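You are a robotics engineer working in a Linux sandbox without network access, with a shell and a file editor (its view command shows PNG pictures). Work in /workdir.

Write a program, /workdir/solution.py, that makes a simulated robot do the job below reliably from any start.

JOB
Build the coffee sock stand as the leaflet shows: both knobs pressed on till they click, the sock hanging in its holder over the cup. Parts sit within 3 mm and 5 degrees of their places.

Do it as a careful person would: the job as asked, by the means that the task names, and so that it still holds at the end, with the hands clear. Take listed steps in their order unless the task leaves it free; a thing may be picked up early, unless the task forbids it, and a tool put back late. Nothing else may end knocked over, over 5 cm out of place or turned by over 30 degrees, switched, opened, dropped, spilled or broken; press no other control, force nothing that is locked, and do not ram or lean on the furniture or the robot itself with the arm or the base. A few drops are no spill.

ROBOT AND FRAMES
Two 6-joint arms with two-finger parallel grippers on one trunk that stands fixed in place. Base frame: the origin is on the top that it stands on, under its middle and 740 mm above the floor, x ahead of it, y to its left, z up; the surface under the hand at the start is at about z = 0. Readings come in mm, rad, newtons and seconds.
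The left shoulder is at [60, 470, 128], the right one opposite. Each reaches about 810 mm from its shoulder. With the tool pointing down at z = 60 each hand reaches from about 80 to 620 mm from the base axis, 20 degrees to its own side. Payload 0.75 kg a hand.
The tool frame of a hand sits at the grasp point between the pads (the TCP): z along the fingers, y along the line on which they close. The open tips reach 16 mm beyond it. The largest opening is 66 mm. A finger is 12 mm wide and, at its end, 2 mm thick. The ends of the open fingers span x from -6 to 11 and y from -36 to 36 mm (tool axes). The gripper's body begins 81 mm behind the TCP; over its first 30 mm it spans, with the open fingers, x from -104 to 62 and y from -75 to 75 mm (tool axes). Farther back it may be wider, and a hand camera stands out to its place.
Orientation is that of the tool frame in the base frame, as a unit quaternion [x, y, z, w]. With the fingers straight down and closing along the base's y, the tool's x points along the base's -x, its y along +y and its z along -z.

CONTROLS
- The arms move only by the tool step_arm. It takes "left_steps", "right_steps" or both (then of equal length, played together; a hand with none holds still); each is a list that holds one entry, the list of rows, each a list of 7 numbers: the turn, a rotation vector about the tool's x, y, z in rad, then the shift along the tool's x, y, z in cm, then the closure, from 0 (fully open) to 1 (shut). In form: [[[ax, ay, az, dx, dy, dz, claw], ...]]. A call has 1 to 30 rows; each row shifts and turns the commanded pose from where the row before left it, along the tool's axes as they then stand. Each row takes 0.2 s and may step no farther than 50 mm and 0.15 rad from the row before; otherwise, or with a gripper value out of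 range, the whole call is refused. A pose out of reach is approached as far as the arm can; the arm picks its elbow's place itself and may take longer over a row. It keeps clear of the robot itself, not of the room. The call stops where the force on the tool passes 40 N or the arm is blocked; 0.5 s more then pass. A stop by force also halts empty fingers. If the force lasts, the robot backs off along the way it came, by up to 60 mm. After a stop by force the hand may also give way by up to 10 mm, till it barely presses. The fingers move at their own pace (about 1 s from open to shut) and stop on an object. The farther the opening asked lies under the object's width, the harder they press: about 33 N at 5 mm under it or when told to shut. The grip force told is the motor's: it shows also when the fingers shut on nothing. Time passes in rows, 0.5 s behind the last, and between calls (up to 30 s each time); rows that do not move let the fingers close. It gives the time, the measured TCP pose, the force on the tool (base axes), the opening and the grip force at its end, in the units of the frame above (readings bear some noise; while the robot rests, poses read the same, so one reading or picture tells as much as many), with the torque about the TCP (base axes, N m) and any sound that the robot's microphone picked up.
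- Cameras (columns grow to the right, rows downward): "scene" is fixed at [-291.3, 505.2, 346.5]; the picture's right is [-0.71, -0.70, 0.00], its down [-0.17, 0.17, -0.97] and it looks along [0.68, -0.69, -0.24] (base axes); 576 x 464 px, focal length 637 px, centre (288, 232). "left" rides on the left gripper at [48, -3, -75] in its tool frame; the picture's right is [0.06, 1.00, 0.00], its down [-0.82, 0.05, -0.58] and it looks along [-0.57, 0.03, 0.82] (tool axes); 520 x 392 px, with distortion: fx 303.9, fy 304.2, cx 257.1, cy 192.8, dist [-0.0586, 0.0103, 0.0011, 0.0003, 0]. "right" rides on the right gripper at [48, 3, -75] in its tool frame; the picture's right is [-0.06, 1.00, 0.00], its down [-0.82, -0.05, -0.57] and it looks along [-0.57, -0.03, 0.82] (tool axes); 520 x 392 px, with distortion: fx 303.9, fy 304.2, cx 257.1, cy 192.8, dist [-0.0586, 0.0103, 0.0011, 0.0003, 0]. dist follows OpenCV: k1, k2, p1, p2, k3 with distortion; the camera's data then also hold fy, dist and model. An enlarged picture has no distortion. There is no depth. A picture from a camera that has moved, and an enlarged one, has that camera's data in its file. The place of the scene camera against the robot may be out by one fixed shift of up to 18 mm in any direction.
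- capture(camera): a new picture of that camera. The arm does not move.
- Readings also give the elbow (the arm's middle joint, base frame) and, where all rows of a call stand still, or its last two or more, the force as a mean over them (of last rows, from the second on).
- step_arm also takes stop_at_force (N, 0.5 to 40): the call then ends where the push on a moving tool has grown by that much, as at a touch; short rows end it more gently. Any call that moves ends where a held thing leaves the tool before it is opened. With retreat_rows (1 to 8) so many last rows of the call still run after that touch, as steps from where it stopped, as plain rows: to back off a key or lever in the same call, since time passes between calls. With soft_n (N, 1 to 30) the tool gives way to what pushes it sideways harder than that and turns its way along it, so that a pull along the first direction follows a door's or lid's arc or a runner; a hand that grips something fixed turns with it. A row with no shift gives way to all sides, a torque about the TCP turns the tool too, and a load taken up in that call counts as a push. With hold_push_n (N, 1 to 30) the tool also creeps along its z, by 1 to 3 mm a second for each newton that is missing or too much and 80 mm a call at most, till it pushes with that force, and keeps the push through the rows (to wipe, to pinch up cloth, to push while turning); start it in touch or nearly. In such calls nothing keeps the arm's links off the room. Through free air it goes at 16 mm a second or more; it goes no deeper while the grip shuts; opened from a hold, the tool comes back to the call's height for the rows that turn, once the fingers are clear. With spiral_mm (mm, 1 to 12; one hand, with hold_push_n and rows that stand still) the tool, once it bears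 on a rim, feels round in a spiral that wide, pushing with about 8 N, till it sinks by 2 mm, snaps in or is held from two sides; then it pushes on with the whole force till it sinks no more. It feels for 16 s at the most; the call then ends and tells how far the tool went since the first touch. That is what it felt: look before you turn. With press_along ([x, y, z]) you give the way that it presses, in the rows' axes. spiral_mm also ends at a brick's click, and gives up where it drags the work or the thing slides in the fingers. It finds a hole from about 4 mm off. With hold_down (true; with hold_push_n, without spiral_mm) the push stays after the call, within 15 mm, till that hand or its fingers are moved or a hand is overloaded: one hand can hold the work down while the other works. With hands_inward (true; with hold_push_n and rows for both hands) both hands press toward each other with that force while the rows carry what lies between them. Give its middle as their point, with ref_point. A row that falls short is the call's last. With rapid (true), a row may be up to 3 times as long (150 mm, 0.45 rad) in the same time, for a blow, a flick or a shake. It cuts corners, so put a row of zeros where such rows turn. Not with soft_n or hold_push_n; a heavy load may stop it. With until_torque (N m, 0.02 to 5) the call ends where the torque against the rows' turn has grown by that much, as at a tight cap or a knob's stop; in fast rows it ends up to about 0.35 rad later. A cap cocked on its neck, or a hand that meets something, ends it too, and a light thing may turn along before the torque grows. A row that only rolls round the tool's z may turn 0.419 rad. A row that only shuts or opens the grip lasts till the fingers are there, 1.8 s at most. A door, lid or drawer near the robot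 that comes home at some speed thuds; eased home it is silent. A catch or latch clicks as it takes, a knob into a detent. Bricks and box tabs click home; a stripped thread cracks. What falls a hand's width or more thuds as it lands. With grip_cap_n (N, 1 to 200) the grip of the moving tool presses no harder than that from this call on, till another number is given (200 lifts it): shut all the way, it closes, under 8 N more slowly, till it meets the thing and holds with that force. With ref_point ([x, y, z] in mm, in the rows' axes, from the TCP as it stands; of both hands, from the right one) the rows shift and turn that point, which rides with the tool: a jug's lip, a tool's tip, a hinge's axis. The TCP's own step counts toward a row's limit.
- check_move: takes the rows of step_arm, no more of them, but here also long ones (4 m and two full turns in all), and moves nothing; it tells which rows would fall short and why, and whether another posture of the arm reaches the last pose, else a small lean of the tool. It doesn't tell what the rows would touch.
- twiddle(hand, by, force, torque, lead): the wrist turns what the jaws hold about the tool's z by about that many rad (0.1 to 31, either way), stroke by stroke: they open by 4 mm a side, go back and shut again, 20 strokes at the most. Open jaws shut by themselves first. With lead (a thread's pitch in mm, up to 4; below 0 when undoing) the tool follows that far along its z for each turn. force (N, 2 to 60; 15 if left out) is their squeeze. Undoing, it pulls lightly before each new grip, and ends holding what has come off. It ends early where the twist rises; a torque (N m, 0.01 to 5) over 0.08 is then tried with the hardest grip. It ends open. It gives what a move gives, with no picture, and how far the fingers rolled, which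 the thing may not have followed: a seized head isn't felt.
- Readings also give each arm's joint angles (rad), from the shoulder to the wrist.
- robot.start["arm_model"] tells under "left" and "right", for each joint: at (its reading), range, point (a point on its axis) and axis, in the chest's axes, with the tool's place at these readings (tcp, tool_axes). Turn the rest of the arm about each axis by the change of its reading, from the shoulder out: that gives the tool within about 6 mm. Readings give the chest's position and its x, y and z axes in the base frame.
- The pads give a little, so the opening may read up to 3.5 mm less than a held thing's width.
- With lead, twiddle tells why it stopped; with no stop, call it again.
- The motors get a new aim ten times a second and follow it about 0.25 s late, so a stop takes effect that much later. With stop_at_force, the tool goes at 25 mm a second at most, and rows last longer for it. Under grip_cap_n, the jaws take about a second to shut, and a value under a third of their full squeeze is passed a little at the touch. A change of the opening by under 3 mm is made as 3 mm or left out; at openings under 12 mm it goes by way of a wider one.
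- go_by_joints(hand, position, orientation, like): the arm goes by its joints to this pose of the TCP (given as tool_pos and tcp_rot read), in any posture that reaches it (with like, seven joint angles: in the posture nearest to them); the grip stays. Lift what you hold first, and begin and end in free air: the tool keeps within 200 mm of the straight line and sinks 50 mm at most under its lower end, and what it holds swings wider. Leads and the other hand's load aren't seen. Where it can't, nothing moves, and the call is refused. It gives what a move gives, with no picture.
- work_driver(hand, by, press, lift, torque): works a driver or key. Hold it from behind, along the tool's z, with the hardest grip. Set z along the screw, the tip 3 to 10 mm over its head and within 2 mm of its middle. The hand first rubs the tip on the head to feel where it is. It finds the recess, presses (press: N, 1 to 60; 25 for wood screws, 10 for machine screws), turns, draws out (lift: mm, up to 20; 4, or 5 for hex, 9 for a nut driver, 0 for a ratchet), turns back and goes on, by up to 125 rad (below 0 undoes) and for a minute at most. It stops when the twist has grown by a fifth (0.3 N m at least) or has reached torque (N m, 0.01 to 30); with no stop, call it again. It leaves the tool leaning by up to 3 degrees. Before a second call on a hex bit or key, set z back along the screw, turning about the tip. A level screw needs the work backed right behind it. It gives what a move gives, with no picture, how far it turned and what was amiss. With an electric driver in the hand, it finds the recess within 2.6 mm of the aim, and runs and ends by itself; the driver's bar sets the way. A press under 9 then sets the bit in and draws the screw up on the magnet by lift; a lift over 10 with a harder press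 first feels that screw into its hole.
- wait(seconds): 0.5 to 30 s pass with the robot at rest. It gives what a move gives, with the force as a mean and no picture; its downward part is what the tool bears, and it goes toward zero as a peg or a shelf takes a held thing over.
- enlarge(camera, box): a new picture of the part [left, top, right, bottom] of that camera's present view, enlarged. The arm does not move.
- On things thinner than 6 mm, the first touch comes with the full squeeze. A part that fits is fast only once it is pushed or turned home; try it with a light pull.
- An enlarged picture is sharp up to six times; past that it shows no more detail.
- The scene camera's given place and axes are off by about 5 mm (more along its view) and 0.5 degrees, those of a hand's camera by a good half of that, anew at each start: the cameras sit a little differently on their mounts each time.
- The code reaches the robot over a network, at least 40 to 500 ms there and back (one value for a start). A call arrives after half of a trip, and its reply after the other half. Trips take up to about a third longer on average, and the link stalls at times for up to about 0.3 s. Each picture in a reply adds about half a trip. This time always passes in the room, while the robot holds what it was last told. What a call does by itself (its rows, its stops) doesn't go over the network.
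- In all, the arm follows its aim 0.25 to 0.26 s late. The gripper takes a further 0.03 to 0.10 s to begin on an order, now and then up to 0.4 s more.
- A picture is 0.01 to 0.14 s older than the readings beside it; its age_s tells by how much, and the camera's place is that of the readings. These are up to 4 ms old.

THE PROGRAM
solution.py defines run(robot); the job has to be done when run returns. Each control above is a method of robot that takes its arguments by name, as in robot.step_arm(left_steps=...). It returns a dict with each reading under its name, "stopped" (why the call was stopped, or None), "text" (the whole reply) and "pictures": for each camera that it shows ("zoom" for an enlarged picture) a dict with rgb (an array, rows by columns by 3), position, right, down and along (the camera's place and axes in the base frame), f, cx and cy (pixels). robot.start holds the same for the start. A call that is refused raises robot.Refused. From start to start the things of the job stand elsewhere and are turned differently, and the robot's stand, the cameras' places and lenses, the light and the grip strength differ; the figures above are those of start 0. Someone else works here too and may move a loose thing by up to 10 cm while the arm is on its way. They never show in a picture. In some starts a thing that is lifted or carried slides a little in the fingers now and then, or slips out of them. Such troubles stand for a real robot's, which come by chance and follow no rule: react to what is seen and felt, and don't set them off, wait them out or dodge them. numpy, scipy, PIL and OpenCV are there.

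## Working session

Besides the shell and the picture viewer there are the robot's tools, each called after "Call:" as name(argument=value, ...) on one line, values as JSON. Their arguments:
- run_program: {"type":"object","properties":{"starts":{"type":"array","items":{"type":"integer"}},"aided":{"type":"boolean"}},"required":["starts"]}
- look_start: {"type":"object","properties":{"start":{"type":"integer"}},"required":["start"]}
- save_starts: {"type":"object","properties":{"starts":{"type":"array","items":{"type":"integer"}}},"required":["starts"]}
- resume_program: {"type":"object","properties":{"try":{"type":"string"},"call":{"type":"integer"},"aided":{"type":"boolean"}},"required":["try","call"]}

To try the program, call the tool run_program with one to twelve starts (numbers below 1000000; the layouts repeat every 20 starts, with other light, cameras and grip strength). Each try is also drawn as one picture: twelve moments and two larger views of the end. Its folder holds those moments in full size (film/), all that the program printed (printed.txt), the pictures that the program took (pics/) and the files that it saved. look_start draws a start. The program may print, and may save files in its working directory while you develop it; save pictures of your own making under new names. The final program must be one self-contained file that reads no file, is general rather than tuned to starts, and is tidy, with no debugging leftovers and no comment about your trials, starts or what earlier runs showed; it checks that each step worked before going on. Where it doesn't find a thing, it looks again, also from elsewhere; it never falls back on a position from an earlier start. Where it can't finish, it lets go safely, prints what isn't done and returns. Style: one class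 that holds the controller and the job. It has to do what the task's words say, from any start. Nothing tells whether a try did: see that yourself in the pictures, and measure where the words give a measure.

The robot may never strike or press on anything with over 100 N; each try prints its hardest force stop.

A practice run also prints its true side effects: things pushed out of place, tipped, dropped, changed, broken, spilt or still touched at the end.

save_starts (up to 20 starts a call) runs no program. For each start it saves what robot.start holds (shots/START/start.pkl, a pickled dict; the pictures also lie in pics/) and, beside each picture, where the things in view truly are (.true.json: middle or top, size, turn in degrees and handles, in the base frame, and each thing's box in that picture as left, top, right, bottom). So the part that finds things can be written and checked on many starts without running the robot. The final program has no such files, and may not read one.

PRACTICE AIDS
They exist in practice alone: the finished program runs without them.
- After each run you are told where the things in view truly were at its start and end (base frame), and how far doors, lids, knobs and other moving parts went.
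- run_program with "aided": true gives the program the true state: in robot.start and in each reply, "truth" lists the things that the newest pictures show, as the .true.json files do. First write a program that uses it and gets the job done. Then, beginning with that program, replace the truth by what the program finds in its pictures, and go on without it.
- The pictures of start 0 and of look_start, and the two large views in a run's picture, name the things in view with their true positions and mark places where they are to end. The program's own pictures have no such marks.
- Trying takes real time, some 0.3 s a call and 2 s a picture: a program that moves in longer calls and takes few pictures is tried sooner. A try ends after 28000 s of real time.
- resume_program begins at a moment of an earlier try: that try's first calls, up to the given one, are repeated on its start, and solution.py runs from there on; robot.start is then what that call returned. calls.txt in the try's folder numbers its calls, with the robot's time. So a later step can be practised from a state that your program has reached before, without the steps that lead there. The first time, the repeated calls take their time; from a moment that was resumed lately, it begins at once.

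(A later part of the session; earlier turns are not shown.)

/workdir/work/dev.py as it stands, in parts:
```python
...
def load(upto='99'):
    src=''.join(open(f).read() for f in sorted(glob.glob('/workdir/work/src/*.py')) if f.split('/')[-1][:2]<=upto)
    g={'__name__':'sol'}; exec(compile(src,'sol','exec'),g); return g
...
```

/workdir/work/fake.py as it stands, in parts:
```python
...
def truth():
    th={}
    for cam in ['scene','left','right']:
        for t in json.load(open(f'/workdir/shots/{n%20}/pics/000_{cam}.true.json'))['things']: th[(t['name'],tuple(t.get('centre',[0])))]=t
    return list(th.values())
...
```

```bash
cd /workdir/work; cat src/80_job*; cat mk.sh x_all.py x_res.py res.sh v.sh sm.sh; cat harness.py
```

```text
    # ----- the job -----

    def place(self, seat):
        """Where a part is to rest: its place on the base, shifted as the parts that guide it are."""
        base = upright(self.base.pose) @ pose(yaw=0 if abs(wrap(yaw_of(self.base.pose) - WORK_TURN)) < 90 else 180)
        goal, guides = base @ seat.pose, [each for each in seat.on if each.name == seat.on[0].name and each.seat]
        for guide in guides:
            level = UP * (seat.pose[2, 3] - guide.seat.pose[2, 3])
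            goal = shifted(goal, (carry(guide.pose, level) - carry(base @ guide.seat.pose, level)) / len(guides))
        return goal

    def misfit(self, thing, seat):
        """How far a thing is beside and over its place (mm), and how far it leans and is turned (degrees)."""
        off = inverse(self.place(seat)) @ self.where(thing)
        spin = 0.0 if thing.spins == AROUND else abs(wrap(yaw_of(off), 360 / len(thing.spins)))
        return Bag(beside=np.hypot(off[0, 3], off[1, 3]), over=np.max((carry(off, seat.keys) - seat.keys)[:, 2]),
                   lean=tilt_of(off), spin=spin)

    def sits(self, thing, seat):
        misfit = self.misfit(thing, seat)
        return misfit.beside < seat.leeway and misfit.over < 2.8 and misfit.lean < 4 and misfit.spin < 3.5

    def zone(self, thing, seat, frames):
        """The points that matter of a part in these poses and of what it is to rest on."""
        points = np.vstack([carry(frame, thing.skin) for frame in frames] + [self.outline(each) for each in seat.on])
        return points[np.linalg.norm(points[:, None] - carry(self.place(seat), seat.keys), axis=2).min(1) < seat.zone]

    def inspect(self, thing, seat):
        """Measures a part against what it rests on, with each free hand's camera; true if it sits well."""
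        seen = False
        self.loosen(thing, 1, 1, 1, 2)
        for arm in self.free_arms(thing.pose[:3, 3]):
            self.park(self.other(arm))
            zone = self.zone(thing, seat, [thing.pose])
            if self.take_view(arm, zone, [thing, *seat.on], seat.distance, seat.dip + 10):
                picture = self.picture(arm, around(zone, 10))
                seen |= [self.follow(arm, each, [picture]) for each in (*seat.on, thing)][-1]
        return seen and self.sits(thing, seat)

    def seat_load(self, arm, seat, spin):
        """Lines the load up over its place, with the other hand looking on, and lowers it in."""
        thing, eye = arm.load, self.other(arm)

        def over(height):
            return shifted(self.place(seat) @ pose(yaw=spin), height * UP)

        def goal(height):
            return over(height) @ inverse(thing.pose)

        self.heard = ""
        self.travel(arm, goal(seat.rise))
        self.check_hold(arm)
        zone = self.zone(thing, seat, [over(0), over(thing.entry + 12)])
        self.take_view(eye, zone, [thing, *seat.on], seat.distance, seat.dip, keep_off=35)
        zoom = around(zone, 10)
        for _ in range(6):
            if not any([self.watch(hand, seat.on, zoom) for hand in (eye, arm)]):
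                self.stand_in_doubt = True
                raise RuntimeError(f"the place for the {thing.name} is not seen")
            self.glide(arm, goal(thing.entry + 12), 8)
            self.watch(arm, [*seat.on, thing], zoom)
            self.watch(eye, [*seat.on, thing], zoom)
            for _ in range(4):
                met = self.settle(arm, goal(thing.entry), seat.within, carry(thing.pose, seat.keys), hover=7)
                before = carry(self.where(thing), seat.keys)
                self.watch(eye, [thing], zoom)
                if met and np.abs(carry(self.where(thing), seat.keys) - before)[:, :2].max() < seat.within:
                    break
            self.sink(arm, self.misfit(thing, seat).over - max(thing.entry - 6, 0.5), 9 if thing.entry > 6 else 3)
            self.loosen(thing, 0.3, 1.0, 0.3, 0.3)
            self.watch(eye, [thing], zoom)
            if self.misfit(thing, seat).over < max(thing.entry - 3, 4) and thing.name == "knob":
                self.press(arm)
            if self.clicked() if thing.name == "knob" else self.misfit(thing, seat).over < max(thing.entry - 3, 4):
                break
            self.relax(arm)
            self.glide(arm, goal(thing.entry + 25), 8)
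            self.check_hold(arm)
        else:
            raise RuntimeError(f"the {thing.name} does not go into its place")
        if thing.name == "knob":
            thing.seat = seat
        elif self.misfit(thing, seat).over > 4:
            self.glide(arm, goal(1), 4)
            self.sink(arm, self.misfit(thing, seat).over + 1.5, 5)
            self.watch(eye, [thing], zoom)
        self.let_go(arm, over(0))
        self.loosen(thing, 0.5, 2, 1, 1)
        self.watch(eye, seat.on, zoom)
        if self.watch(eye, [thing], zoom) and self.sits(thing, seat):
            thing.seat = seat

    def install(self, thing, seat):
        """One try at bringing a part to its place, from wherever it is."""
        for arm in self.arms:
            if arm.load and arm.load is not thing:
                self.set_down(arm, arm.load.home)
        if not thing.arm:
            self.locate(thing)
            if thing.name != "knob" and self.misfit(thing, seat).beside < 8 and self.inspect(thing, seat):
                thing.seat = seat
                return
            goals = [self.place(seat) @ pose(yaw=spin) for spin in thing.spins]
            plan = self.plan(thing, thing.pose, goals, seat.rise)
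            first = self.stop_over(thing, goals, seat.rise) if plan.cost > 7 else Bag(total=np.inf)
            if first.total + 2 < plan.cost:
                self.take(first.arm, thing, first.hold)
                return self.set_down(first.arm, first.goal)
            if plan.cost == np.inf:
                raise RuntimeError(f"no way to take the {thing.name} to its place")
            self.take(plan.arm, thing, plan.hold)
        arm = thing.arm
        tools = {spin: self.place(seat) @ pose(yaw=spin) @ inverse(thing.pose) for spin in thing.spins}
        cost, spin = min((min(effort(arm, tool, seat.rise), 99) + min(self.risk(arm, thing, tool, seat.rise), 15), spin)
                         for spin, tool in tools.items())
        if cost >= 99:
            return self.set_down(arm, thing.home)
        self.seat_load(arm, seat, spin)
        for each in (self.other(arm), arm):
            self.park(each)

    def board_gap(self, frame):
        """How far the base would be from the boards if it stood there."""
        points = carry(frame, self.base.skin) * [1, 1, 0] + UP * BOARD_TOP / 2
        return min(distances(board.shape, board.pose, points).min() for board in self.boards)

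    def set_base(self, base, seat):
        """One try at sliding the base between the boards, to where both hands reach all round it."""
        if base.arm:
            self.lower(base.arm, pose(self.where(base)[:3, 3] * [1, 1, 0], yaw=yaw_of(self.where(base))))
        self.locate(base)
        start = pose(base.pose[:3, 3] * [1, 1, 0], yaw=yaw_of(base.pose))
        yaw = yaw_of(start) + wrap(WORK_TURN - yaw_of(start), 180)
        goal = max((pose((WORK_AHEAD, y, 0), yaw=yaw) for y in range(-160, 161, 5)), key=self.board_gap)
        if np.abs(carry(start, base.skin) - carry(goal, base.skin)).max() < 18:
            base.seat = seat
            return
        vias = [start[:3, 3], *(goal[:3, 3] + (x, y, 0) for x in (0, -40, 40, 80, 120) for y in range(-30, 31, 10))]
        routes = [[start, pose(via, start[:3, :3]), pose(via, goal[:3, :3]), goal] for via in vias]

        def cost(route):
            frames = [frame for a, b in zip(route, route[1:]) for frame in line(a, b, 20.0)]
            return sum(0.5 + max(0.0, 12 - self.board_gap(frame)) ** 2 / 20 for frame in frames)

        route = min(routes, key=cost)
        plan = self.plan(base, base.pose, [goal], base.lift)
        if plan.cost == np.inf:
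            raise RuntimeError("no way to move the base")
        self.take(plan.arm, base, plan.hold)
        for last, stop in zip(route, route[1:]):
            if not np.allclose(last, stop):
                self.glide(plan.arm, shifted(stop, base.lift * UP) @ plan.hold, 12)
                self.loosen(base, 2, 2, 2, 6)
                self.check_hold(plan.arm)
        self.lower(plan.arm, goal)

    def check_stand(self):
        """Finds the base anew, and sees whether the parts on it are still in their places."""
        parts = [thing for thing, _ in self.steps[1:] if thing.seat]
        before = self.place(self.steps[0][1])
        self.loosen(self.base, 3, 0.5, 0.3, 2)
        self.locate(self.base)
        move = self.place(self.steps[0][1]) @ inverse(before)
        for thing in parts:
            self.suppose(thing, move @ thing.pose, slack=3, height=1, lean=1, spin=3)
        for thing in parts:
            covered = any(each is thing for other in parts for each in other.seat.on)
            if not covered and thing.name != "knob" and not self.inspect(thing, thing.seat):
                thing.seat = None
        if not parts:
            self.base.seat = None
        self.stand_in_doubt = False

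    def leaflet(self):
        """The leaflet's steps: each part with its place on the base and what it rests on."""
        def seat(place, on, rise, zone, keys=((0, 0, 0),), yaw=0.0, within=0.5, leeway=3.5, distance=220.0, dip=35.0):
            return Bag(pose=pose(place, yaw=yaw), on=on, rise=rise, keys=np.array(keys, float),
                       zone=zone, within=within, leeway=leeway, distance=distance, dip=dip)

        top, ends = BASE_TOP + POST_SHOULDER, (SPAN, -SPAN)
        return [(self.base, seat((0, 0, 0), [], 0, 0)),
                *((post, seat((x, 0, BASE_TOP), [self.base], 43, 70, [(0, 0, -TENON)]))
                  for post, x in zip(self.posts, ends)),
                (self.cup, seat((0, 0, BASE_TOP), [self.base], 31, 85, yaw=HANDLE_TURN, within=1.0)),
                (self.holder, seat((0, 0, top), self.posts, 50, 52, [(x, 0, 0) for x in ends], distance=250, dip=25)),
                *((knob, seat((x, 0, top + HOLDER_THICK), [post, self.holder], 38, 52, distance=190, dip=20))
                  for knob, post, x in zip(self.knobs, self.posts, ends)),
                (self.sock, seat((0, 0, top + HOLDER_THICK), [self.holder], 122, 105, yaw=HANDLE_TURN,
                                 within=0.8, leeway=2.2, distance=250))]

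    def attempt(self, step, *details):
        """Runs a step; true if it went without a mishap."""
        try:
            step(*details)
            return True
        except (RuntimeError, self.robot.Refused) as trouble:
            print(f"Mishap: {trouble}")
            return False

    def build(self):
        """Works through the leaflet, always at the first step that is not done."""
        self.survey()
        self.steps = self.leaflet()
        while left := [(thing, seat) for thing, seat in self.steps if not thing.seat]:
            thing, seat = left[0]
            thing.tries += 1
            if thing.tries > 10:
                return
            if self.stand_in_doubt:
                done = self.attempt(self.check_stand)
            else:
                done = self.attempt(self.set_base if thing is self.base else self.install, thing, seat)
            if not done:
                self.attempt(self.recover)
cd /workdir/work; cat src/*.py harness.py "$@" > ../solution.py; python -c "compile(open('/workdir/solution.py').read(),'s','exec')"
def run(robot):
    s=Dev(robot)
    try: s.build()
    except Exception: P(traceback.format_exc()); print(traceback.format_exc()[-150:])
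    s.finish()
def run(robot):
    s=Dev.__new__(Dev); s.kept=[]; s.sent=[]; s.robot=Spy(robot)
    vars(s).update(pickle.load(open(STATE,'rb')))
    s.robot.n=CALL; s.heard=''
    for t in s.things:
        rest=getattr(t,'rest',None); vars(t).update(vars(KINDS[t.name])); t.skin=skin(t.shape); t.tries=0
    s.steps=s.leaflet()
    for t,seat in s.steps:
        if t.seat: t.seat=seat
    s.note(robot.start); s.survey=lambda: None
    del_survey=Dev.save
    def save(tag,n):
        d={k:v for k,v in vars(s).items() if k not in('robot','kept','sent','fit','reply','views','survey','save')}
        pickle.dump(d,open('state_%s.pkl'%tag,'wb')); P('=== SAVED',n,'call',s.robot.n)
    s.save=save
    try: s.build()
    except Exception: P(traceback.format_exc()); print(traceback.format_exc()[-400:])
    s.finish()
# usage: res.sh RUN CALL
cd /workdir/work
echo "STATE='/workdir/runs/$1/state_$2.pkl'; CALL=$2" > x_tmp.py
sh mk.sh x_tmp.py ${3:-x_res.py}
# usage: v.sh RUN FROM TO [grep pattern] -> log between two call numbers
awk -v a=$2 -v b=$3 '{if(match($0,/^ *#[0-9]+/)){n=substr($0,RSTART,RLENGTH); gsub(/[ #]/,"",n); c=n+0} if(c>=a&&c<=b)print}' /workdir/runs/$1/log.txt | sed -E "s/ su-1 \[0\. 0\. 0\.\] \[0\. 0\. 0\.\]//; s/'//g; s/ t[0-9]+ ([lr]) / \1 /; s/; the commanded pose.*//; s/ \[\(stops so far[^]]*\]//; s/\[ +/[/g; s/  +/ /g" | grep -E "${4:-.}" | cut -c1-${W:-150}
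# usage: sm.sh RUN -> short summary per start
for d in /workdir/runs/$1*; do echo "== $(basename $d) $(grep -c '^#.*FAIL' $d/log.txt) fails, last $(grep '^  #' $d/log.txt | tail -1 | awk '{print $1,$2}'), saved $(grep SAVED $d/log.txt | awk '{printf "%s:%s ",$3,$5}')"; grep -E "TROUBLE|^[A-Za-z]*Error|STOP" $d/log.txt | cut -c1-170 | head -${N:-8}; done

# ======================= development harness =======================
import sys, pickle, time, traceback, json
np.set_printoptions(precision=1,suppress=True,linewidth=220)
LOG=open('log.txt','w',buffering=1)
def P(*a): print(*a,file=LOG)
def truth_poses(things):
    out={}
    for t in things or []:
        if 'size' not in t: continue
        c=np.array(t['centre'],float); n=t['name']; y=t['yaw']
        if n=='sock stand base': out['base']=pose(c-[0,0,18],yaw=y)
        if n=='turned post': out.setdefault('posts',[]).append(pose(c-[0,0,91],yaw=y))
        if n=='post knob': out.setdefault('knobs',[]).append(pose(c-[0,0,13.8],yaw=y))
        if n=='sock holder': out['holder']=pose(c-[0,0,6],yaw=y)
        if n=='little enamel cup': out['cup']=pose(c-[0,0,29]-18.5*direction(y),yaw=y)
        if n=='coffee sock': out['sock']=pose(c+[0,0,39]-33.5*direction(y),yaw=y)
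        if n=='post board': out['pboard']=pose(c*[1,1,0],yaw=y)
        if n=='sock board': out['sboard']=pose(c*[1,1,0],yaw=y)
    return out
def fmt(T): return '(%.1f %.1f %.1f) y%.1f t%.1f'%(*T[:3,3],yaw_of(T),tilt_of(T))
class Spy:
    def __init__(s,robot): s.r=robot; s.start=robot.start; s.n=0; s.all=[]; s.truth=robot.start.get('truth')
    def __getattr__(s,name):
        if name=='Refused': return s.r.Refused
        def call(**kw):
            r=getattr(s.r,name)(**kw); s.n+=1
            if r.get('truth'): s.truth=r['truth']; s.all.append((s.n,r['truth']))
            return r
        return call
class Dev(StandBuilder):
    keep=True
    def __init__(s,robot): s.kept=[]; s.sent=[]; super().__init__(Spy(robot))
    def measure(s,arm,thing,pictures,*a,**k):
        t=time.time(); before=s.where(thing); d=s.doubt(arm,thing); ok=super().measure(arm,thing,pictures,*a,**k); f=s.fit
        tr=[ (x['centre'],x['yaw'],x['tilt']) for x in s.robot.truth or [] if thing.name.split()[0] in x['name'] and 'size' in x and 'board' not in x['name'] and np.linalg.norm(np.array(x['centre'][:2])-s.where(thing)[:2,3])<45 and (thing.name.split()[0]!='post' or 'knob' not in x['name']) and (thing.name!='sock' or 'coffee' in x['name'])]
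        off=getattr(f,'off',np.zeros(6))
        P('#%d %s %s %s s%.2f n%d sl%.0f su%.0f'%(s.robot.n,arm.name[0].upper(),thing.name,'ok' if ok else 'FAIL',f.support,f.count,d.slack,getattr(f,'surprise',-1)),np.degrees(off[:3]),off[3:],'->',fmt(s.where(thing)),*['T(%d %d %d %d %d)'%(*c,y,tl) for c,y,tl in tr])
        ims=[]
        for v in f.views:
            im=np.ascontiguousarray(v.rgb[:,:,::-1].clip(0,255).astype('uint8')); i=0
            for e in getattr(f,'found',[]):
                n=len(e.pixels)
                if e.view is v:
                    for p,g in zip(e.pixels,f.good[i:i+n]): cv2.circle(im,tuple((p*16).astype(int)),10,(0,255,0) if g else (255,0,255),-1,cv2.LINE_AA,4)
                i+=n
            ims.append(im)
        cv2.imwrite('m%03d_%s_%s.jpg'%(s.robot.n,arm.name[0],thing.name.replace(' ','')),np.hstack(ims))
        if s.keep: s.kept.append(dict(read={a.name:a.read for a in s.arms},n=s.robot.n,arm=arm.name,name=thing.name,pics=pictures,cam=f.views[0].frame,before=before,fit=f.pose,after=s.where(thing),ok=ok,support=f.support,tool={a.name:s.tool(a) for a in s.arms},width={a.name:a.width for a in s.arms},held=bool(thing.arm)))
        return ok
    def send(s,arm,aims,**o):
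        try: super().send(arm,aims,**o)
        finally:
            r=s.reply; s.sent.append((arm.name,arm.aim.copy(),arm.read.copy(),arm.force.copy(),r[arm.name+'_wrist_torque'],chain(arm,arm.read)))
            if not getattr(s,'told',0) and 'click' in r['text']: s.told=1; P(r['text'])
            extra=[(k,v) for k,v in r.items() if not k.startswith(('left','right','chest','time','truth','pictures','text','stopped'))]
            P('  #%d t%.0f %s %d %s'%(s.robot.n,r['time_s'],arm.name[0],len(aims),'<'.join([f.name for f in traceback.extract_stack()[::-1] if f.name not in('send','steer')][:1])),s.tool(arm)[:3,3],'lag',((arm.aim-arm.read)*1000).round().astype(int),'F',arm.force.round().astype(int),'w',arm.width,extra or '',o or '','STOP '+str(r['stopped']) if r['stopped'] else '')
    def spot(s,arm,thing,picture,*a):
        t=time.time(); s.views=getattr(s,'views',[])
        if not any(v['pic'] is picture for v in s.views):
            s.views.append(dict(pic=picture,arm=arm.name,n=s.robot.n,cam=s.tool(arm)@arm.mount,tool={a.name:s.tool(a) for a in s.arms},width={a.name:a.width for a in s.arms})); cv2.imwrite('v%03d.png'%s.robot.n,picture['rgb'][:,:,::-1])
        thing.score=0; super().spot(arm,thing,picture,*a); P('SPOT',thing.name,thing.found,'score %.2f %.1fs'%(thing.score,time.time()-t))
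    def misfit(s,thing,seat):
        m=super().misfit(thing,seat); off=carry(s.where(thing),seat.keys)-carry(s.place(seat),seat.keys)
        P('MISFIT',thing.name,{k:round(float(v),1) for k,v in vars(m).items()},off.ravel()); return m
    def plan(s,thing,*a,**k):
        t=time.time(); p=super().plan(thing,*a,**k)
        if traceback.extract_stack()[-2].name=='stop_over': return p
        if p.cost<np.inf:
            d=lambda T:'az %.0f dip %.0f'%(heading(T[:3,2]),np.degrees(np.arcsin(-T[2,2])))
            P('PLAN',thing.name,p.arm.name,'cost %.1f'%p.cost,d(a[0]@p.hold),arm_angles(p.arm,a[0]@p.hold),d(p.goal@p.hold),arm_angles(p.arm,p.goal@p.hold),'%.1fs'%(time.time()-t))
        else: P('PLAN',thing.name,'none','%.1fs'%(time.time()-t))
        return p
    def attempt(s,step,*a):
        n=sum(bool(t.seat) for t in s.things)
        if step.__name__!='recover': s.save('%d'%s.robot.n,n)
        def wrapped(*a):
            try: step(*a)
            except (RuntimeError,s.robot.Refused):
                P('TROUBLE',traceback.format_exc().strip().split('\n')[-1].replace('RuntimeError: ','').replace('; the commanded pose is now the measured one',''),'>'.join([f.name for f in traceback.extract_tb(sys.exc_info()[2])][1:])); raise
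        return super().attempt(wrapped,*a)
    def save(s,tag,n):
        d={k:v for k,v in vars(s).items() if k not in('robot','kept','sent','fit','reply','views')}
        pickle.dump(d,open('state_%s.pkl'%tag,'wb')); P('=== SAVED',n,'call',s.robot.n)
    def state(s):
        for a in s.arms: P(a.name,'offset',np.degrees(a.offset),'wob',np.degrees(a.wobble),'sh',a.shoulder,'mount',a.mount[:3,3])
        for t in s.things: P('   ',t.name,fmt(s.where(t)))
    def finish(s):
        s.state()
        pickle.dump(s.robot.all,open('truth.pkl','wb')); P('DONE' if s.steps and all(t.seat for t,_ in s.steps) else 'NOT DONE')
        pickle.dump(s.sent,open('sent.pkl','wb')); pickle.dump(getattr(s,'views',[]),open('views.pkl','wb'))
        if s.keep: pickle.dump(s.kept,open('kept.pkl','wb'))
```

```bash
cd /workdir/work; cat fake.py; cat ev.py; ls ../runs/026_start110 | head -30; cat ../runs/026_start110/printed.txt | tail -30
```

```text
"""offline stand-in: python fake.py LAYOUT [event ...]  (runs /workdir/solution.py in /tmp/fk<LAYOUT>)"""
import os,sys,pickle,json,glob,numpy as np,cv2
n=int(sys.argv[1]); EV=sys.argv[2:]
os.makedirs(f'/tmp/fk{n}',exist_ok=True); os.chdir(f'/tmp/fk{n}'); os.system('rm -f *')
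G={'__name__':'sol'}; exec(compile(open('/workdir/solution.py').read(),'/workdir/solution.py','exec'),G)
from types import SimpleNamespace as Bag
g=Bag(**G)
exec(open('/workdir/work/dev.py').read().split('def truth_poses')[1].join(['def truth_poses','']),dict(G,json=json),L:={})
def truth():
    th={}
    for cam in ['scene','left','right']:
        for t in json.load(open(f'/workdir/shots/{n%20}/pics/000_{cam}.true.json'))['things']: th[(t['name'],tuple(t.get('centre',[0])))]=t
    return list(th.values())
def col(p):
    r,b,lo,hi=g.TINTS[p][:4]; m=(lo+hi)/2; gg=m-(r+b)/3
    return np.exp([gg+r,gg,gg+b])-12
COL=np.array([col(p) for p in range(17)]); COL[0]=(95,62,38); COL[g.GREY]=(38,33,30); COL[g.LINING]=(70,60,50)
class Robot:
    class Refused(Exception): pass
    def __init__(s):
        s.start=pickle.load(open(f'/workdir/shots/{n%20}/start.pkl','rb')); s.start['truth']=truth(); T=L['truth_poses'](s.start['truth'])
        s.rng=np.random.default_rng(n); s.t=0; s.calls=0; s.heard=None
        mk=lambda name,f: Bag(name=name,kind=g.KINDS[name],shape=g.KINDS[name].shape,pose=f,arm=None)
        s.things=[mk('base',T['base']),*[mk('post',p) for p in T['posts']],*[mk('knob',p) for p in T['knobs']],mk('cup',T['cup']),mk('holder',T['holder']),mk('sock',T['sock'])]
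        s.fixed=[(g.POST_BOARD+g.SOCKETS,T['pboard']),(g.SOCK_BOARD+g.RAILS+g.CAN,T['sboard'])]
        s.arms={h:g.make_arm(s.start,h) for h in g.HANDS}
        for h,a in s.arms.items():
            a.read=a.zero+a.sense*np.array(s.start[h+'_joint angles'])[g.JOINTS]; a.off=s.rng.normal(0,0.7*g.OFFSET); a.width=66.; a.cmd=g.chain(a,a.read).tool; a.lens=s.start['pictures'][h]; a.load=None
            a.mount=g.inverse(g.pose(s.start[h+'_tool_pos'],g.Rotation.from_quat(s.start[h+'_tcp_rot']).as_matrix()))@g.camera_pose(a.lens); a.side=np.zeros(6)
        s.start['pictures']={h:{**a.lens,'rgb':s.render(a,a.lens)['rgb']} for h,a in s.arms.items()}
    def tool(s,a): return g.chain(a,a.read+a.off).tool
    def render(s,a,lens):
        v=g.camera_view(lens,s.tool(a)@a.mount); W,H=v.size; px=np.stack(np.meshgrid(np.arange(W),np.arange(H)),-1).astype(float)
        rays=g.rays_at(v,px).reshape(H,W,3); D=np.full((H,W),np.inf); Pn=np.zeros((H,W),int)
        for shape,f in s.fixed+[(t.shape,t.pose) for t in s.things]+[(g.fingers(b.width)+(g.PALM if b is not a else []),s.tool(b)) for b in s.arms.values()]:
            for part in shape:
                if not hasattr(part,'sk'): part.sk=g.skin([part],8)
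                q=g.project(v,g.carry(f,part.sk)); lo=np.clip(q.min(0)-8,0,v.size).astype(int); hi=np.clip(q.max(0)+8,0,v.size).astype(int)
                if (hi<=lo).any(): continue
                sl=(slice(lo[1],hi[1]),slice(lo[0],hi[0])); d,p=g.cast([([part],f)],v.eye,rays[sl].reshape(-1,3)); d=d.reshape(D[sl].shape); m=d<D[sl]
                D[sl][m]=d[m]; Pn[sl][m]=p.reshape(m.shape)[m]
        return {**lens,'rgb':(cv2.GaussianBlur(COL[Pn],(0,0),0.7)+s.rng.normal(0,1.5,(H,W,3))).clip(0,255).astype('uint8')}
    def reply(s,stopped=None,**k):
        s.calls+=1; r=dict(time_s=s.t,stopped=stopped,text='',**k)
        if s.heard: r['heard'],s.heard=s.heard,None
        for h,a in s.arms.items():
            q=np.zeros(7); q[g.JOINTS]=(a.read-a.zero)*a.sense
            r.update({h+'_joint angles':q,h+'_gripper_width':a.width,h+'_contact_force':[0,0,0],h+'_wrist_torque':[0,0,0],h+'_gripper_force':0})
        return r
    def check_move(s,**k): return s.reply()
    def capture(s,camera): a=s.arms[camera]; return s.reply(pictures={camera:s.render(a,a.lens)})
    def enlarge(s,camera,box):
        a=s.arms[camera]; k=520/(box[2]-box[0]); l=a.lens
        return s.reply(pictures={'zoom':s.render(a,dict(rgb=l['rgb'],f=l['f']*k,cx=(l['cx']-box[0])*k,cy=(l['cy']-box[1])*k))})
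    def event(s,a):
        for e in list(EV):
            kind,name,*arg=e.split(':')
            for t in [t for t in s.things if t.name==name]:
                if kind=='move' and not a.load and np.linalg.norm((s.tool(a)-t.pose)[:3,3])<float(arg[2]):
                    t.pose=g.shifted(t.pose,(float(arg[0]),float(arg[1]),0)); EV.remove(e); print('EVENT',e,s.calls); return
                if kind in('drop','slide') and a.load is t and t.pose[2,3]>t.z0+float(arg[0]):
                    EV.remove(e); print('EVENT',e,s.calls)
                    if kind=='slide': t.held=g.pose((0,0,4))@g.pose(axes=g.turn([0,np.radians(float(arg[1])),0]))@t.held; return
                    r=t.kind.rests[int(arg[1])]; p=t.pose[:3,3]*[1,1,0]; on=min(g.distances(sh[:1],f,p[None]+[0,0,5])[0] for sh,f in s.fixed)<0
                    t.pose=g.pose(p+[0,0,10*on],yaw=s.rng.uniform(0,360))@r.pose; a.load=None; a.width=0; return 'the held thing left the tool'
    def step_arm(s,**k):
        (h,rows),=[(key[:-6],v[0]) for key,v in k.items() if key.endswith('_steps')]; a=s.arms[h]; assert len(rows)<=30
        for r in rows:
            assert np.linalg.norm(r[:3])<=0.15 and np.linalg.norm(r[3:6])<=5,r
            a.cmd=a.cmd@g.pose(np.array(r[3:6])*10,g.turn(r[:3])); aim=g.arm_angles(a,a.cmd); old=a.read; a.read=np.clip(a.read,aim-g.FRICTION,aim+g.FRICTION); s.t+=0.2
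            want=66*(1-r[6]); T=s.tool(a)
            if a.load and want>a.width:
                t,a.load=a.load,None; t.pose=g.upright(t.pose) if g.tilt_of(t.pose)<20 else t.pose
                if t.name=='base': t.pose[2,3]=0
            if not a.load and want<1 and a.width>1:
                for t in s.things:
                    d=[np.linalg.norm(g.carry(t.pose@hh.pose,(2.5,0,10))-g.carry(T,(2.5,0,10))) for hh in t.kind.grasps]
                    if min(d)<7: a.load=t; t.held=g.inverse(T)@t.pose; t.z0=t.pose[2,3]; a.width=t.kind.width-0.5; break
            if not a.load: a.width=want
            else:
                t=a.load; new=T@t.held; b=s.things[0].pose; loc=g.carry(g.inverse(b),new[:3,3]); over=abs(loc[0])<100 and abs(loc[1])<30
                floor={'post':30,'cup':30,'holder':205,'knob':217,'sock':217}.get(t.name,-9) if over else -9
                if new[2,3]<floor and new[2,3]<t.pose[2,3]:
                    if t.name=='knob': s.heard='snap'
                    a.read=old
                else: t.pose=new
            if (why:=s.event(a)): a.cmd=g.chain(a,a.read).tool; return s.reply(why)
        return s.reply()
R=Robot(); G['run'](R); b=R.things[0].pose
print('calls',R.calls,'time',round(R.t),'base',b[:3,3].round(),round(g.yaw_of(b)))
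for t in R.things[1:]: o=g.inverse(b)@t.pose; print(' ',t.name,o[:3,3].round(1),round(g.yaw_of(o)),round(g.tilt_of(o),1),end=';')
"""python ev.py RUN : end errors from the last truths (aided runs) + retries"""
import sys,glob,pickle,re,numpy as np
def d(a): a=np.radians(a); return np.array([np.cos(a),np.sin(a)])
for run in sorted(glob.glob('/workdir/runs/%s*'%sys.argv[1])):
    log=open(run+'/log.txt').read(); last={}
    for n,tr in pickle.load(open(run+'/truth.pkl','rb')):
        names={t['name'] for t in tr}
        for nm in names:
            l=[t for t in tr if t['name']==nm and 'centre' in t]
            if len(l)>=len(last.get(nm,[])) : last[nm]=l
    out=''
    if last:
        b=last['sock stand base'][0]; y=(b['yaw']+90)%180-90; c=np.array(b['centre'][:2])
        for nm,off in (('little enamel cup',18.5),('coffee sock',33.5)):
            t=last[nm][0]; out+=' %s %.1f/%+.0f/t%d'%(nm[-4:],np.linalg.norm(t['centre'][:2]-off*d(t['yaw'])-c),(t['yaw']-y+65+180)%360-180,t['tilt'])
    marks=[(int(a),int(b)) for a,b in re.findall(r'SAVED (\d+) call (\d+)',log)]; end=int(re.findall(r'#(\d+) ',log)[-1])
    per={}
    for (a,b),(_,e) in zip(marks,marks[1:]+[(0,end)]): per.setdefault(a,[]).append(e-b)
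    print(run[-8:],'DONE' if '\nDONE' in log else 'NOT ',out,'| sv',marks[0][1] if marks else '-',' '.join('%s:%s'%('b p1 p2 cup h k1 k2 s'.split()[k],'+'.join(map(str,v))) for k,v in per.items()))
calls.txt
film
film.png
kept.pkl
log.txt
m000_l_fingers.jpg
m003_r_fingers.jpg
m010_l_base.jpg
m011_l_cup.jpg
m012_l_holder.jpg
m013_l_sock.jpg
m014_l_sock.jpg
m015_l_sock.jpg
m019_l_post.jpg
m020_l_knob.jpg
m021_l_knob.jpg
m027_r_sock.jpg
m028_r_sockboard.jpg
m040_l_post.jpg
m041_l_postboard.jpg
m046_r_base.jpg
m046_r_fingers.jpg
m049_r_base.jpg
m049_r_fingers.jpg
m054_l_base.jpg
m054_l_fingers.jpg
m057_l_base.jpg
m057_l_fingers.jpg
m062_r_base.jpg
m063_r_base.jpg
Mishap: not found: sock
Mishap: not found: sock
Mishap: not found: sock
Mishap: not found: sock
Mishap: not found: sock
Mishap: not found: sock
Mishap: not found: sock
Mishap: not found: sock
Mishap: not found: sock
```

```bash
cd /workdir/work; grep -nE "sock|TROUBLE|SAVED|PLAN" ../runs/026_start110/log.txt | cut -c1-200 | head -60; python - <<'E'
import pickle
T=pickle.load(open('/workdir/runs/026_start110/truth.pkl','rb'))
last=None
for n,t in T:
    for x in t:
        if x['name']=='coffee sock':
            k=(tuple(round(v) for v in x['centre']),round(x['yaw']),round(x['tilt']))
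            if k!=last: print(n,k)
            last=k
E
```

```text
18:#13 L sock FAIL s0.19 n223 sl135 su-1 [0. 0. 0.] [0. 0. 0.] -> (334.0 -248.7 105.0) y-48.0 t0.0
19:#14 L sock FAIL s0.29 n161 sl129 su-1 [0. 0. 0.] [0. 0. 0.] -> (313.9 -119.6 105.0) y-138.0 t0.0
20:#15 L sock FAIL s0.06 n31 sl128 su-1 [0. 0. 0.] [0. 0. 0.] -> (221.9 -111.1 105.0) y-108.0 t0.0
21:SPOT sock False score 0.14 12.4s
30:SPOT sock False score 0.00 1.0s
34:#27 R sock ok s0.79 n444 sl136 su3 [-4.8  1.2 -4.4] [ 1.2 -0.   2.8] -> (344.1 -324.7 108.1) y80.2 t2.6 T(351 -297 68 78 1)
35:SPOT sock True score 0.37 7.5s
36:#28 R sock board ok s0.90 n150 sl128 su0 [-0.2 -0.   4.4] [ 7.4 -1.7 -2.4] -> (273.8 -283.6 -0.1) y4.3 t0.0
37:SPOT sock board True score 0.23 11.3s
62:=== SAVED 0 call 57
67:PLAN base right cost 0.0 az 107 dip 90 [ 1.1 -0.8  1.2  0.   1.2  0.8] az 64 dip 90 [ 1.1 -0.8  1.2 -0.   1.2  0. ] 0.1s
99:=== SAVED 0 call 95
103:=== SAVED 1 call 99
108:PLAN post left cost 0.3 az -1 dip 55 [-1.  -1.6  1.8  0.6  1.  -1.2] az -57 dip 55 [-1.1 -1.2  1.3  0.1  0.8 -0.1] 0.1s
187:=== SAVED 2 call 176
192:PLAN post left cost 0.0 az -30 dip 55 [-0.6 -1.8  2.   0.   0.8 -0.1] az -73 dip 55 [-1.4 -1.2  1.4  0.1  0.8 -0.2] 0.1s
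237:=== SAVED 3 call 222
242:PLAN cup left cost 2.3 az -130 dip 55 [-0.6 -1.4  2.1 -0.7  1.1  2.1] az -88 dip 55 [-1.2 -1.1  1.6 -0.4  0.5  0.6] 1.4s
284:=== SAVED 4 call 265
288:PLAN holder right cost 0.4 az -67 dip 75 [ 1.1 -1.5  2.2 -0.2  1.   2.5] az 36 dip 75 [ 1.2 -1.2  1.1 -0.1  1.4  0.6] 0.2s
361:=== SAVED 5 call 333
365:PLAN knob left cost 5.0 az -164 dip 60 [-0.4 -1.2  1.9 -0.3  1.3  2.6] az -58 dip 60 [-1.1 -1.1  1.1  0.   1.1 -0.1] 0.6s
412:=== SAVED 6 call 381
417:PLAN knob left cost 3.5 az 76 dip 60 [-1.1 -1.2  2.   0.3  1.2 -2.6] az -73 dip 60 [-1.4 -1.2  1.2  0.1  1.1 -0.1] 0.6s
505:=== SAVED 7 call 464
507:#467 R sock ok s0.77 n613 sl17 su5 [-1.9  1.2 -1.4] [ 0.5 -0.4 -2.4] -> (346.0 -325.4 108.8) y78.6 t1.8 T(351 -297 68 78 1)
508:MISFIT sock {'beside': 322.5, 'over': -108.1, 'lean': 1.8, 'spin': 126.1} [ 101.5 -306.1 -108.1]
509:PLAN sock right cost 2.0 az -168 dip 73 [ 0.6 -1.1  1.4  0.1  1.6 -0.8] az 61 dip 74 [ 1.  -1.2  1.2  0.   1.3  1.9] 0.1s
512:#471 R sock ok s0.76 n179 sl8 su13 [-2.2 -4.7  0.7] [0.8 0.4 0.1] -> (345.8 -325.1 108.5) y79.0 t1.9 T(351 -297 68 78 1)
514:#473 R sock ok s0.81 n212 sl5 su31 [-3.2 -7.1  1. ] [ 2.1 -1.   1.6] -> (345.9 -325.0 108.6) y79.4 t2.1 T(351 -297 68 78 1)
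521:#480 R sock FAIL s0.68 n133 sl13 su65 [ 8.6 18.9  4.1] [ 0.3 -0.4 -4.4] -> (346.2 -326.9 231.2) y79.5 t2.2 T(351 -297 190 78 1)
522:#480 R sock ok s0.69 n136 sl30 su13 [ 7.2 21.5  4.5] [ 0.8 -0.5 -1.9] -> (346.8 -327.4 228.9) y83.7 t21.2 T(351 -297 190 78 1)
524:#483 R sock ok s0.80 n205 sl5 su2 [-0.4 -0.3 -0.6] [-0.2  0.2 -0.8] -> (346.4 -324.1 231.1) y78.8 t1.8 T(367 -300 194 73 21)
533:=== SAVED 7 call 491
536:#495 R sock FAIL s0.09 n70 sl13 su-1 [0. 0. 0.] [0. 0. 0.] -> (344.4 -327.2 108.6) y79.1 t2.1
537:#495 R sock FAIL s0.09 n80 sl23 su-1 [0. 0. 0.] [0. 0. 0.] -> (344.4 -327.2 108.6) y79.1 t2.1
539:#499 R sock ok s0.52 n227 sl121 su29 [ 6.3 -7.3  2.2] [-12.5  -9.7  21.3] -> (318.7 -251.8 124.6) y-84.8 t8.4
540:SPOT sock True score 0.24 3.1s
542:#502 R sock FAIL s0.66 n346 sl11 su234 [-5.3  9.  -2. ] [  7.7 -13.4  10.4] -> (318.7 -251.8 124.6) y-84.8 t8.4
543:#502 R sock FAIL s0.42 n360 sl21 su-1 [0. 0. 0.] [0. 0. 0.] -> (318.7 -251.8 124.6) y-84.8 t8.4
545:#506 R sock FAIL s0.60 n358 sl121 su45 [ 4.2 -4.4  0.7] [-26.7 -19.9  45.2] -> (333.9 -234.8 105.0) y-84.0 t0.0
546:SPOT sock False score 0.17 2.7s
550:#513 L sock FAIL s0.76 n304 sl122 su-1 [0. 0. 0.] [0. 0. 0.] -> (329.1 -238.8 105.0) y153.0 t0.0
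551:SPOT sock False score 0.28 2.7s
553:SPOT sock False score 0.00 0.5s
556:#522 R sock FAIL s0.42 n312 sl121 su-1 [0. 0. 0.] [0. 0. 0.] -> (332.0 -233.3 105.0) y177.0 t0.0
557:SPOT sock False score 0.15 3.2s
559:SPOT sock False score 0.00 0.4s
561:#529 R sock FAIL s0.25 n389 sl121 su-1 [0. 0. 0.] [0. 0. 0.] -> (325.4 -235.5 105.0) y177.0 t0.0
562:SPOT sock False score 0.28 2.8s
565:#535 L sock FAIL s0.13 n59 sl121 su-1 [0. 0. 0.] [0. 0. 0.] -> (409.1 7.6 105.0) y-177.0 t0.0
566:SPOT sock False score 0.16 3.2s
568:SPOT sock False score 0.00 0.3s
571:#544 R sock FAIL s0.29 n307 sl121 su-1 [0. 0. 0.] [0. 0. 0.] -> (328.8 -235.2 105.0) y-174.0 t0.0
572:SPOT sock False score 0.21 2.7s
574:#548 R sock FAIL s0.13 n48 sl121 su-1 [0. 0. 0.] [0. 0. 0.] -> (257.5 92.4 105.0) y-177.0 t0.0
575:SPOT sock False score 0.15 2.7s
577:#552 R sock FAIL s0.16 n410 sl121 su-1 [0. 0. 0.] [0. 0. 0.] -> (330.8 -238.9 105.0) y78.0 t0.0
578:#553 R sock FAIL s0.16 n58 sl121 su-1 [0. 0. 0.] [0. 0. 0.] -> (235.4 -378.0 105.0) y174.0 t0.0
579:SPOT sock False score 0.16 5.9s
1 ((351, -297, 68), 78, 1)
477 ((351, -296, 68), 79, 1)
479 ((351, -297, 190), 78, 1)
482 ((367, -300, 194), 73, 21)
484 ((366, -299, 85), 74, 21)
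485 ((366, -300, 79), 75, 21)
486 ((366, -301, 78), 75, 21)
487 ((364, -303, 75), 74, 21)
488 ((364, -304, 74), 74, 20)
489 ((365, -303, 74), 74, 20)
490 ((322, -420, 23), -85, 75)
```

```bash
cd /workdir/work; W=200 sh v.sh 026_start110 464 495; ls ../runs/026_start110/film; ls ../runs/026_start110/m4[6-9]*
```

```text
 #464 l 17 travel [222. 309.9 333. ] lag [-12 3 -6 6 13 -12] F [3 -4 4] w 43.5 
=== SAVED 7 call 464
 #466 r 8 travel [289.9 -332.2 194.8] lag [6 20 -1 -5 -1 7] F [1 0 4] w 65.9 
#467 R sock ok s0.77 n613 sl17 su5 [-1.9 1.2 -1.4] [0.5 -0.4 -2.4] -> (346.0 -325.4 108.8) y78.6 t1.8 T(351 -297 68 78 1)
MISFIT sock {beside: 322.5, over: -108.1, lean: 1.8, spin: 126.1} [101.5 -306.1 -108.1]
PLAN sock right cost 2.0 az -168 dip 73 [0.6 -1.1 1.4 0.1 1.6 -0.8] az 61 dip 74 [1. -1.2 1.2 0. 1.3 1.9] 0.1s
 #468 r 7 set_width [290.2 -331.7 195.5] lag [6 20 -1 -5 -1 9] F [0 1 4] w 35.8 
 #470 r 13 travel [377.4 -249.1 178.3] lag [5 13 -13 -5 5 -2] F [-9 -5 -4] w 35.8 
#471 R sock ok s0.76 n179 sl8 su13 [-2.2 -4.7 0.7] [0.8 0.4 0.1] -> (345.8 -325.1 108.5) y79.0 t1.9 T(351 -297 68 78 1)
 #472 r 4 glide [371.1 -253.3 142. ] lag [8 -21 -1 -7 3 5] F [9 6 1] w 35.8 
#473 R sock ok s0.81 n212 sl5 su31 [-3.2 -7.1 1. ] [2.1 -1. 1.6] -> (345.9 -325.0 108.6) y79.4 t2.1 T(351 -297 68 78 1)
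 #474 r 2 settle [365.9 -252.7 144.7] lag [7 -19 -15 -6 8 5] F [0 -1 -4] w 35.8 
 #475 r 5 glide [362.6 -253. 126.1] lag [6 -20 -1 -7 2 5] F [8 6 1] w 35.8 
 #476 r 2 settle [361.4 -253.4 124.3] lag [4 -18 0 -5 6 -3] F [7 4 0] w 35.8 
 #477 r 7 set_width [361.4 -253.4 125. ] lag [4 -16 0 -5 6 0] F [9 5 0] w 13.1 
 #478 r 3 relax [361.4 -253.4 124.7] lag [2 -9 -1 -3 4 0] F [5 5 4] w 13.1 
 #479 r 17 glide [361.7 -255.3 247.2] lag [7 11 -17 0 9 9] F [-8 -5 -7] w 13.1 
#480 R sock FAIL s0.68 n133 sl13 su65 [8.6 18.9 4.1] [0.3 -0.4 -4.4] -> (346.2 -326.9 231.2) y79.5 t2.2 T(351 -297 190 78 1)
#480 R sock ok s0.69 n136 sl30 su13 [7.2 21.5 4.5] [0.8 -0.5 -1.9] -> (346.8 -327.4 228.9) y83.7 t21.2 T(351 -297 190 78 1)
 #482 r 6 travel [361.5 -251.3 246.2] lag [11 -13 -5 -12 6 5] F [8 6 4] w 13.1 
#483 R sock ok s0.80 n205 sl5 su2 [-0.4 -0.3 -0.6] [-0.2 0.2 -0.8] -> (346.4 -324.1 231.1) y78.8 t1.8 T(367 -300 194 73 21)
 #484 r 16 glide [359.8 -250.8 136.7] lag [5 17 1 -8 -2 1] F [1 1 3] w 13.1 
 #485 r 3 settle [358.9 -250.8 130.5] lag [3 15 3 -6 -1 -6] F [1 1 4] w 13.1 
 #486 r 3 settle [359.6 -251.5 130.1] lag [3 15 1 -8 2 12] F [0 0 2] w 13.1 
 #487 r 3 glide [359.2 -253.8 127.2] lag [0 19 -19 0 14 -2] F [-6 -5 -2] w 13.1 
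 #488 r 4 sink [359.2 -254.1 125.9] lag [0 29 -15 1 7 0] F [-7 -6 4] w 13.1 
 #489 r 3 relax [359.9 -253.8 125.8] lag [1 9 -5 0 7 2] F [3 2 2] w 13.1 
 #490 r 7 set_width [359.7 -254.2 125.9] lag [1 9 -5 1 5 2] F [-3 -1 -1] w 35.8 
 #491 r 7 glide [355.3 -244.6 177.7] lag [6 -16 -20 0 8 -2] F [-1 -2 -5] w 35.8 
=== SAVED 7 call 491
 #492 r 7 set_width [354.7 -244.1 178.3] lag [6 -14 -20 -4 8 -2] F [1 0 -3] w 65.9 
 #494 r 12 travel [288. -335.5 195.8] lag [15 -1 -3 -13 2 22] F [6 4 4] w 65.9 
#495 R sock FAIL s0.09 n70 sl13 -> (344.4 -327.2 108.6) y79.1 t2.1
#495 R sock FAIL s0.09 n80 sl23 -> (344.4 -327.2 108.6) y79.1 t2.1
00_0s.png
01_46s.png
02_111s.png
03_176s.png
04_275s.png
05_422s.png
06_646s.png
07_797s.png
08_985s.png
09_1215s.png
10_1576s.png
11_1906s.png
../runs/026_start110/m460_r_knob.jpg
../runs/026_start110/m467_r_sock.jpg
../runs/026_start110/m471_r_sock.jpg
../runs/026_start110/m473_r_sock.jpg
../runs/026_start110/m480_r_sock.jpg
../runs/026_start110/m483_r_sock.jpg
../runs/026_start110/m495_r_sock.jpg
../runs/026_start110/m499_r_sock.jpg
```

View /workdir/runs/026_start110/film.png

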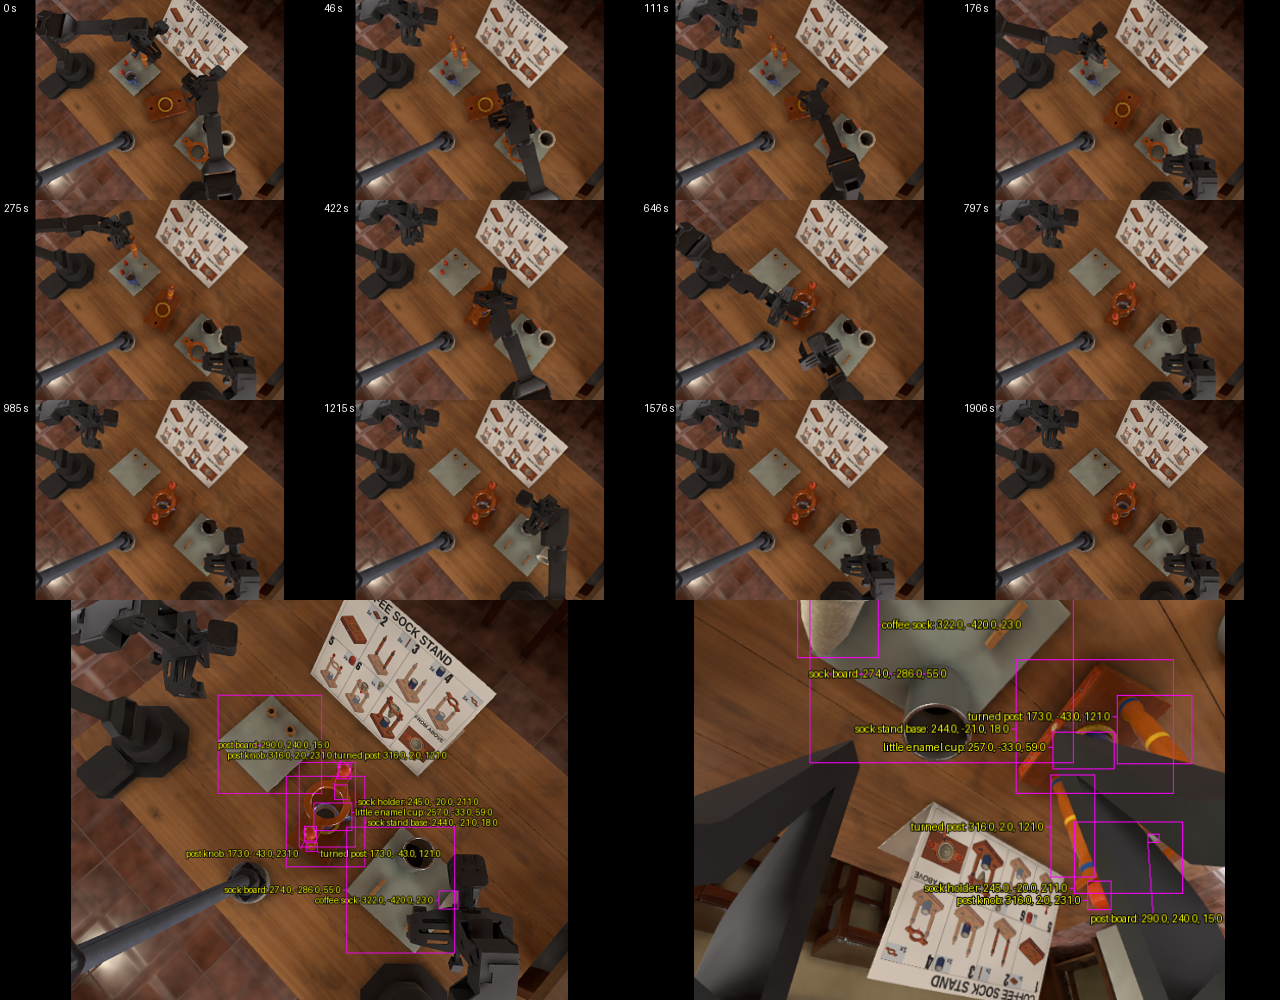

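```bash
cd /workdir/runs/026_start110; python -c "
import cv2,numpy as np
a=[cv2.imread(f) for f in ['m467_r_sock.jpg','m473_r_sock.jpg','m480_r_sock.jpg','m483_r_sock.jpg']]
cv2.imwrite('/tmp/a.png',np.vstack([np.hstack(a[:2]),np.hstack(a[2:])]))"
```

```text
(no output)
```

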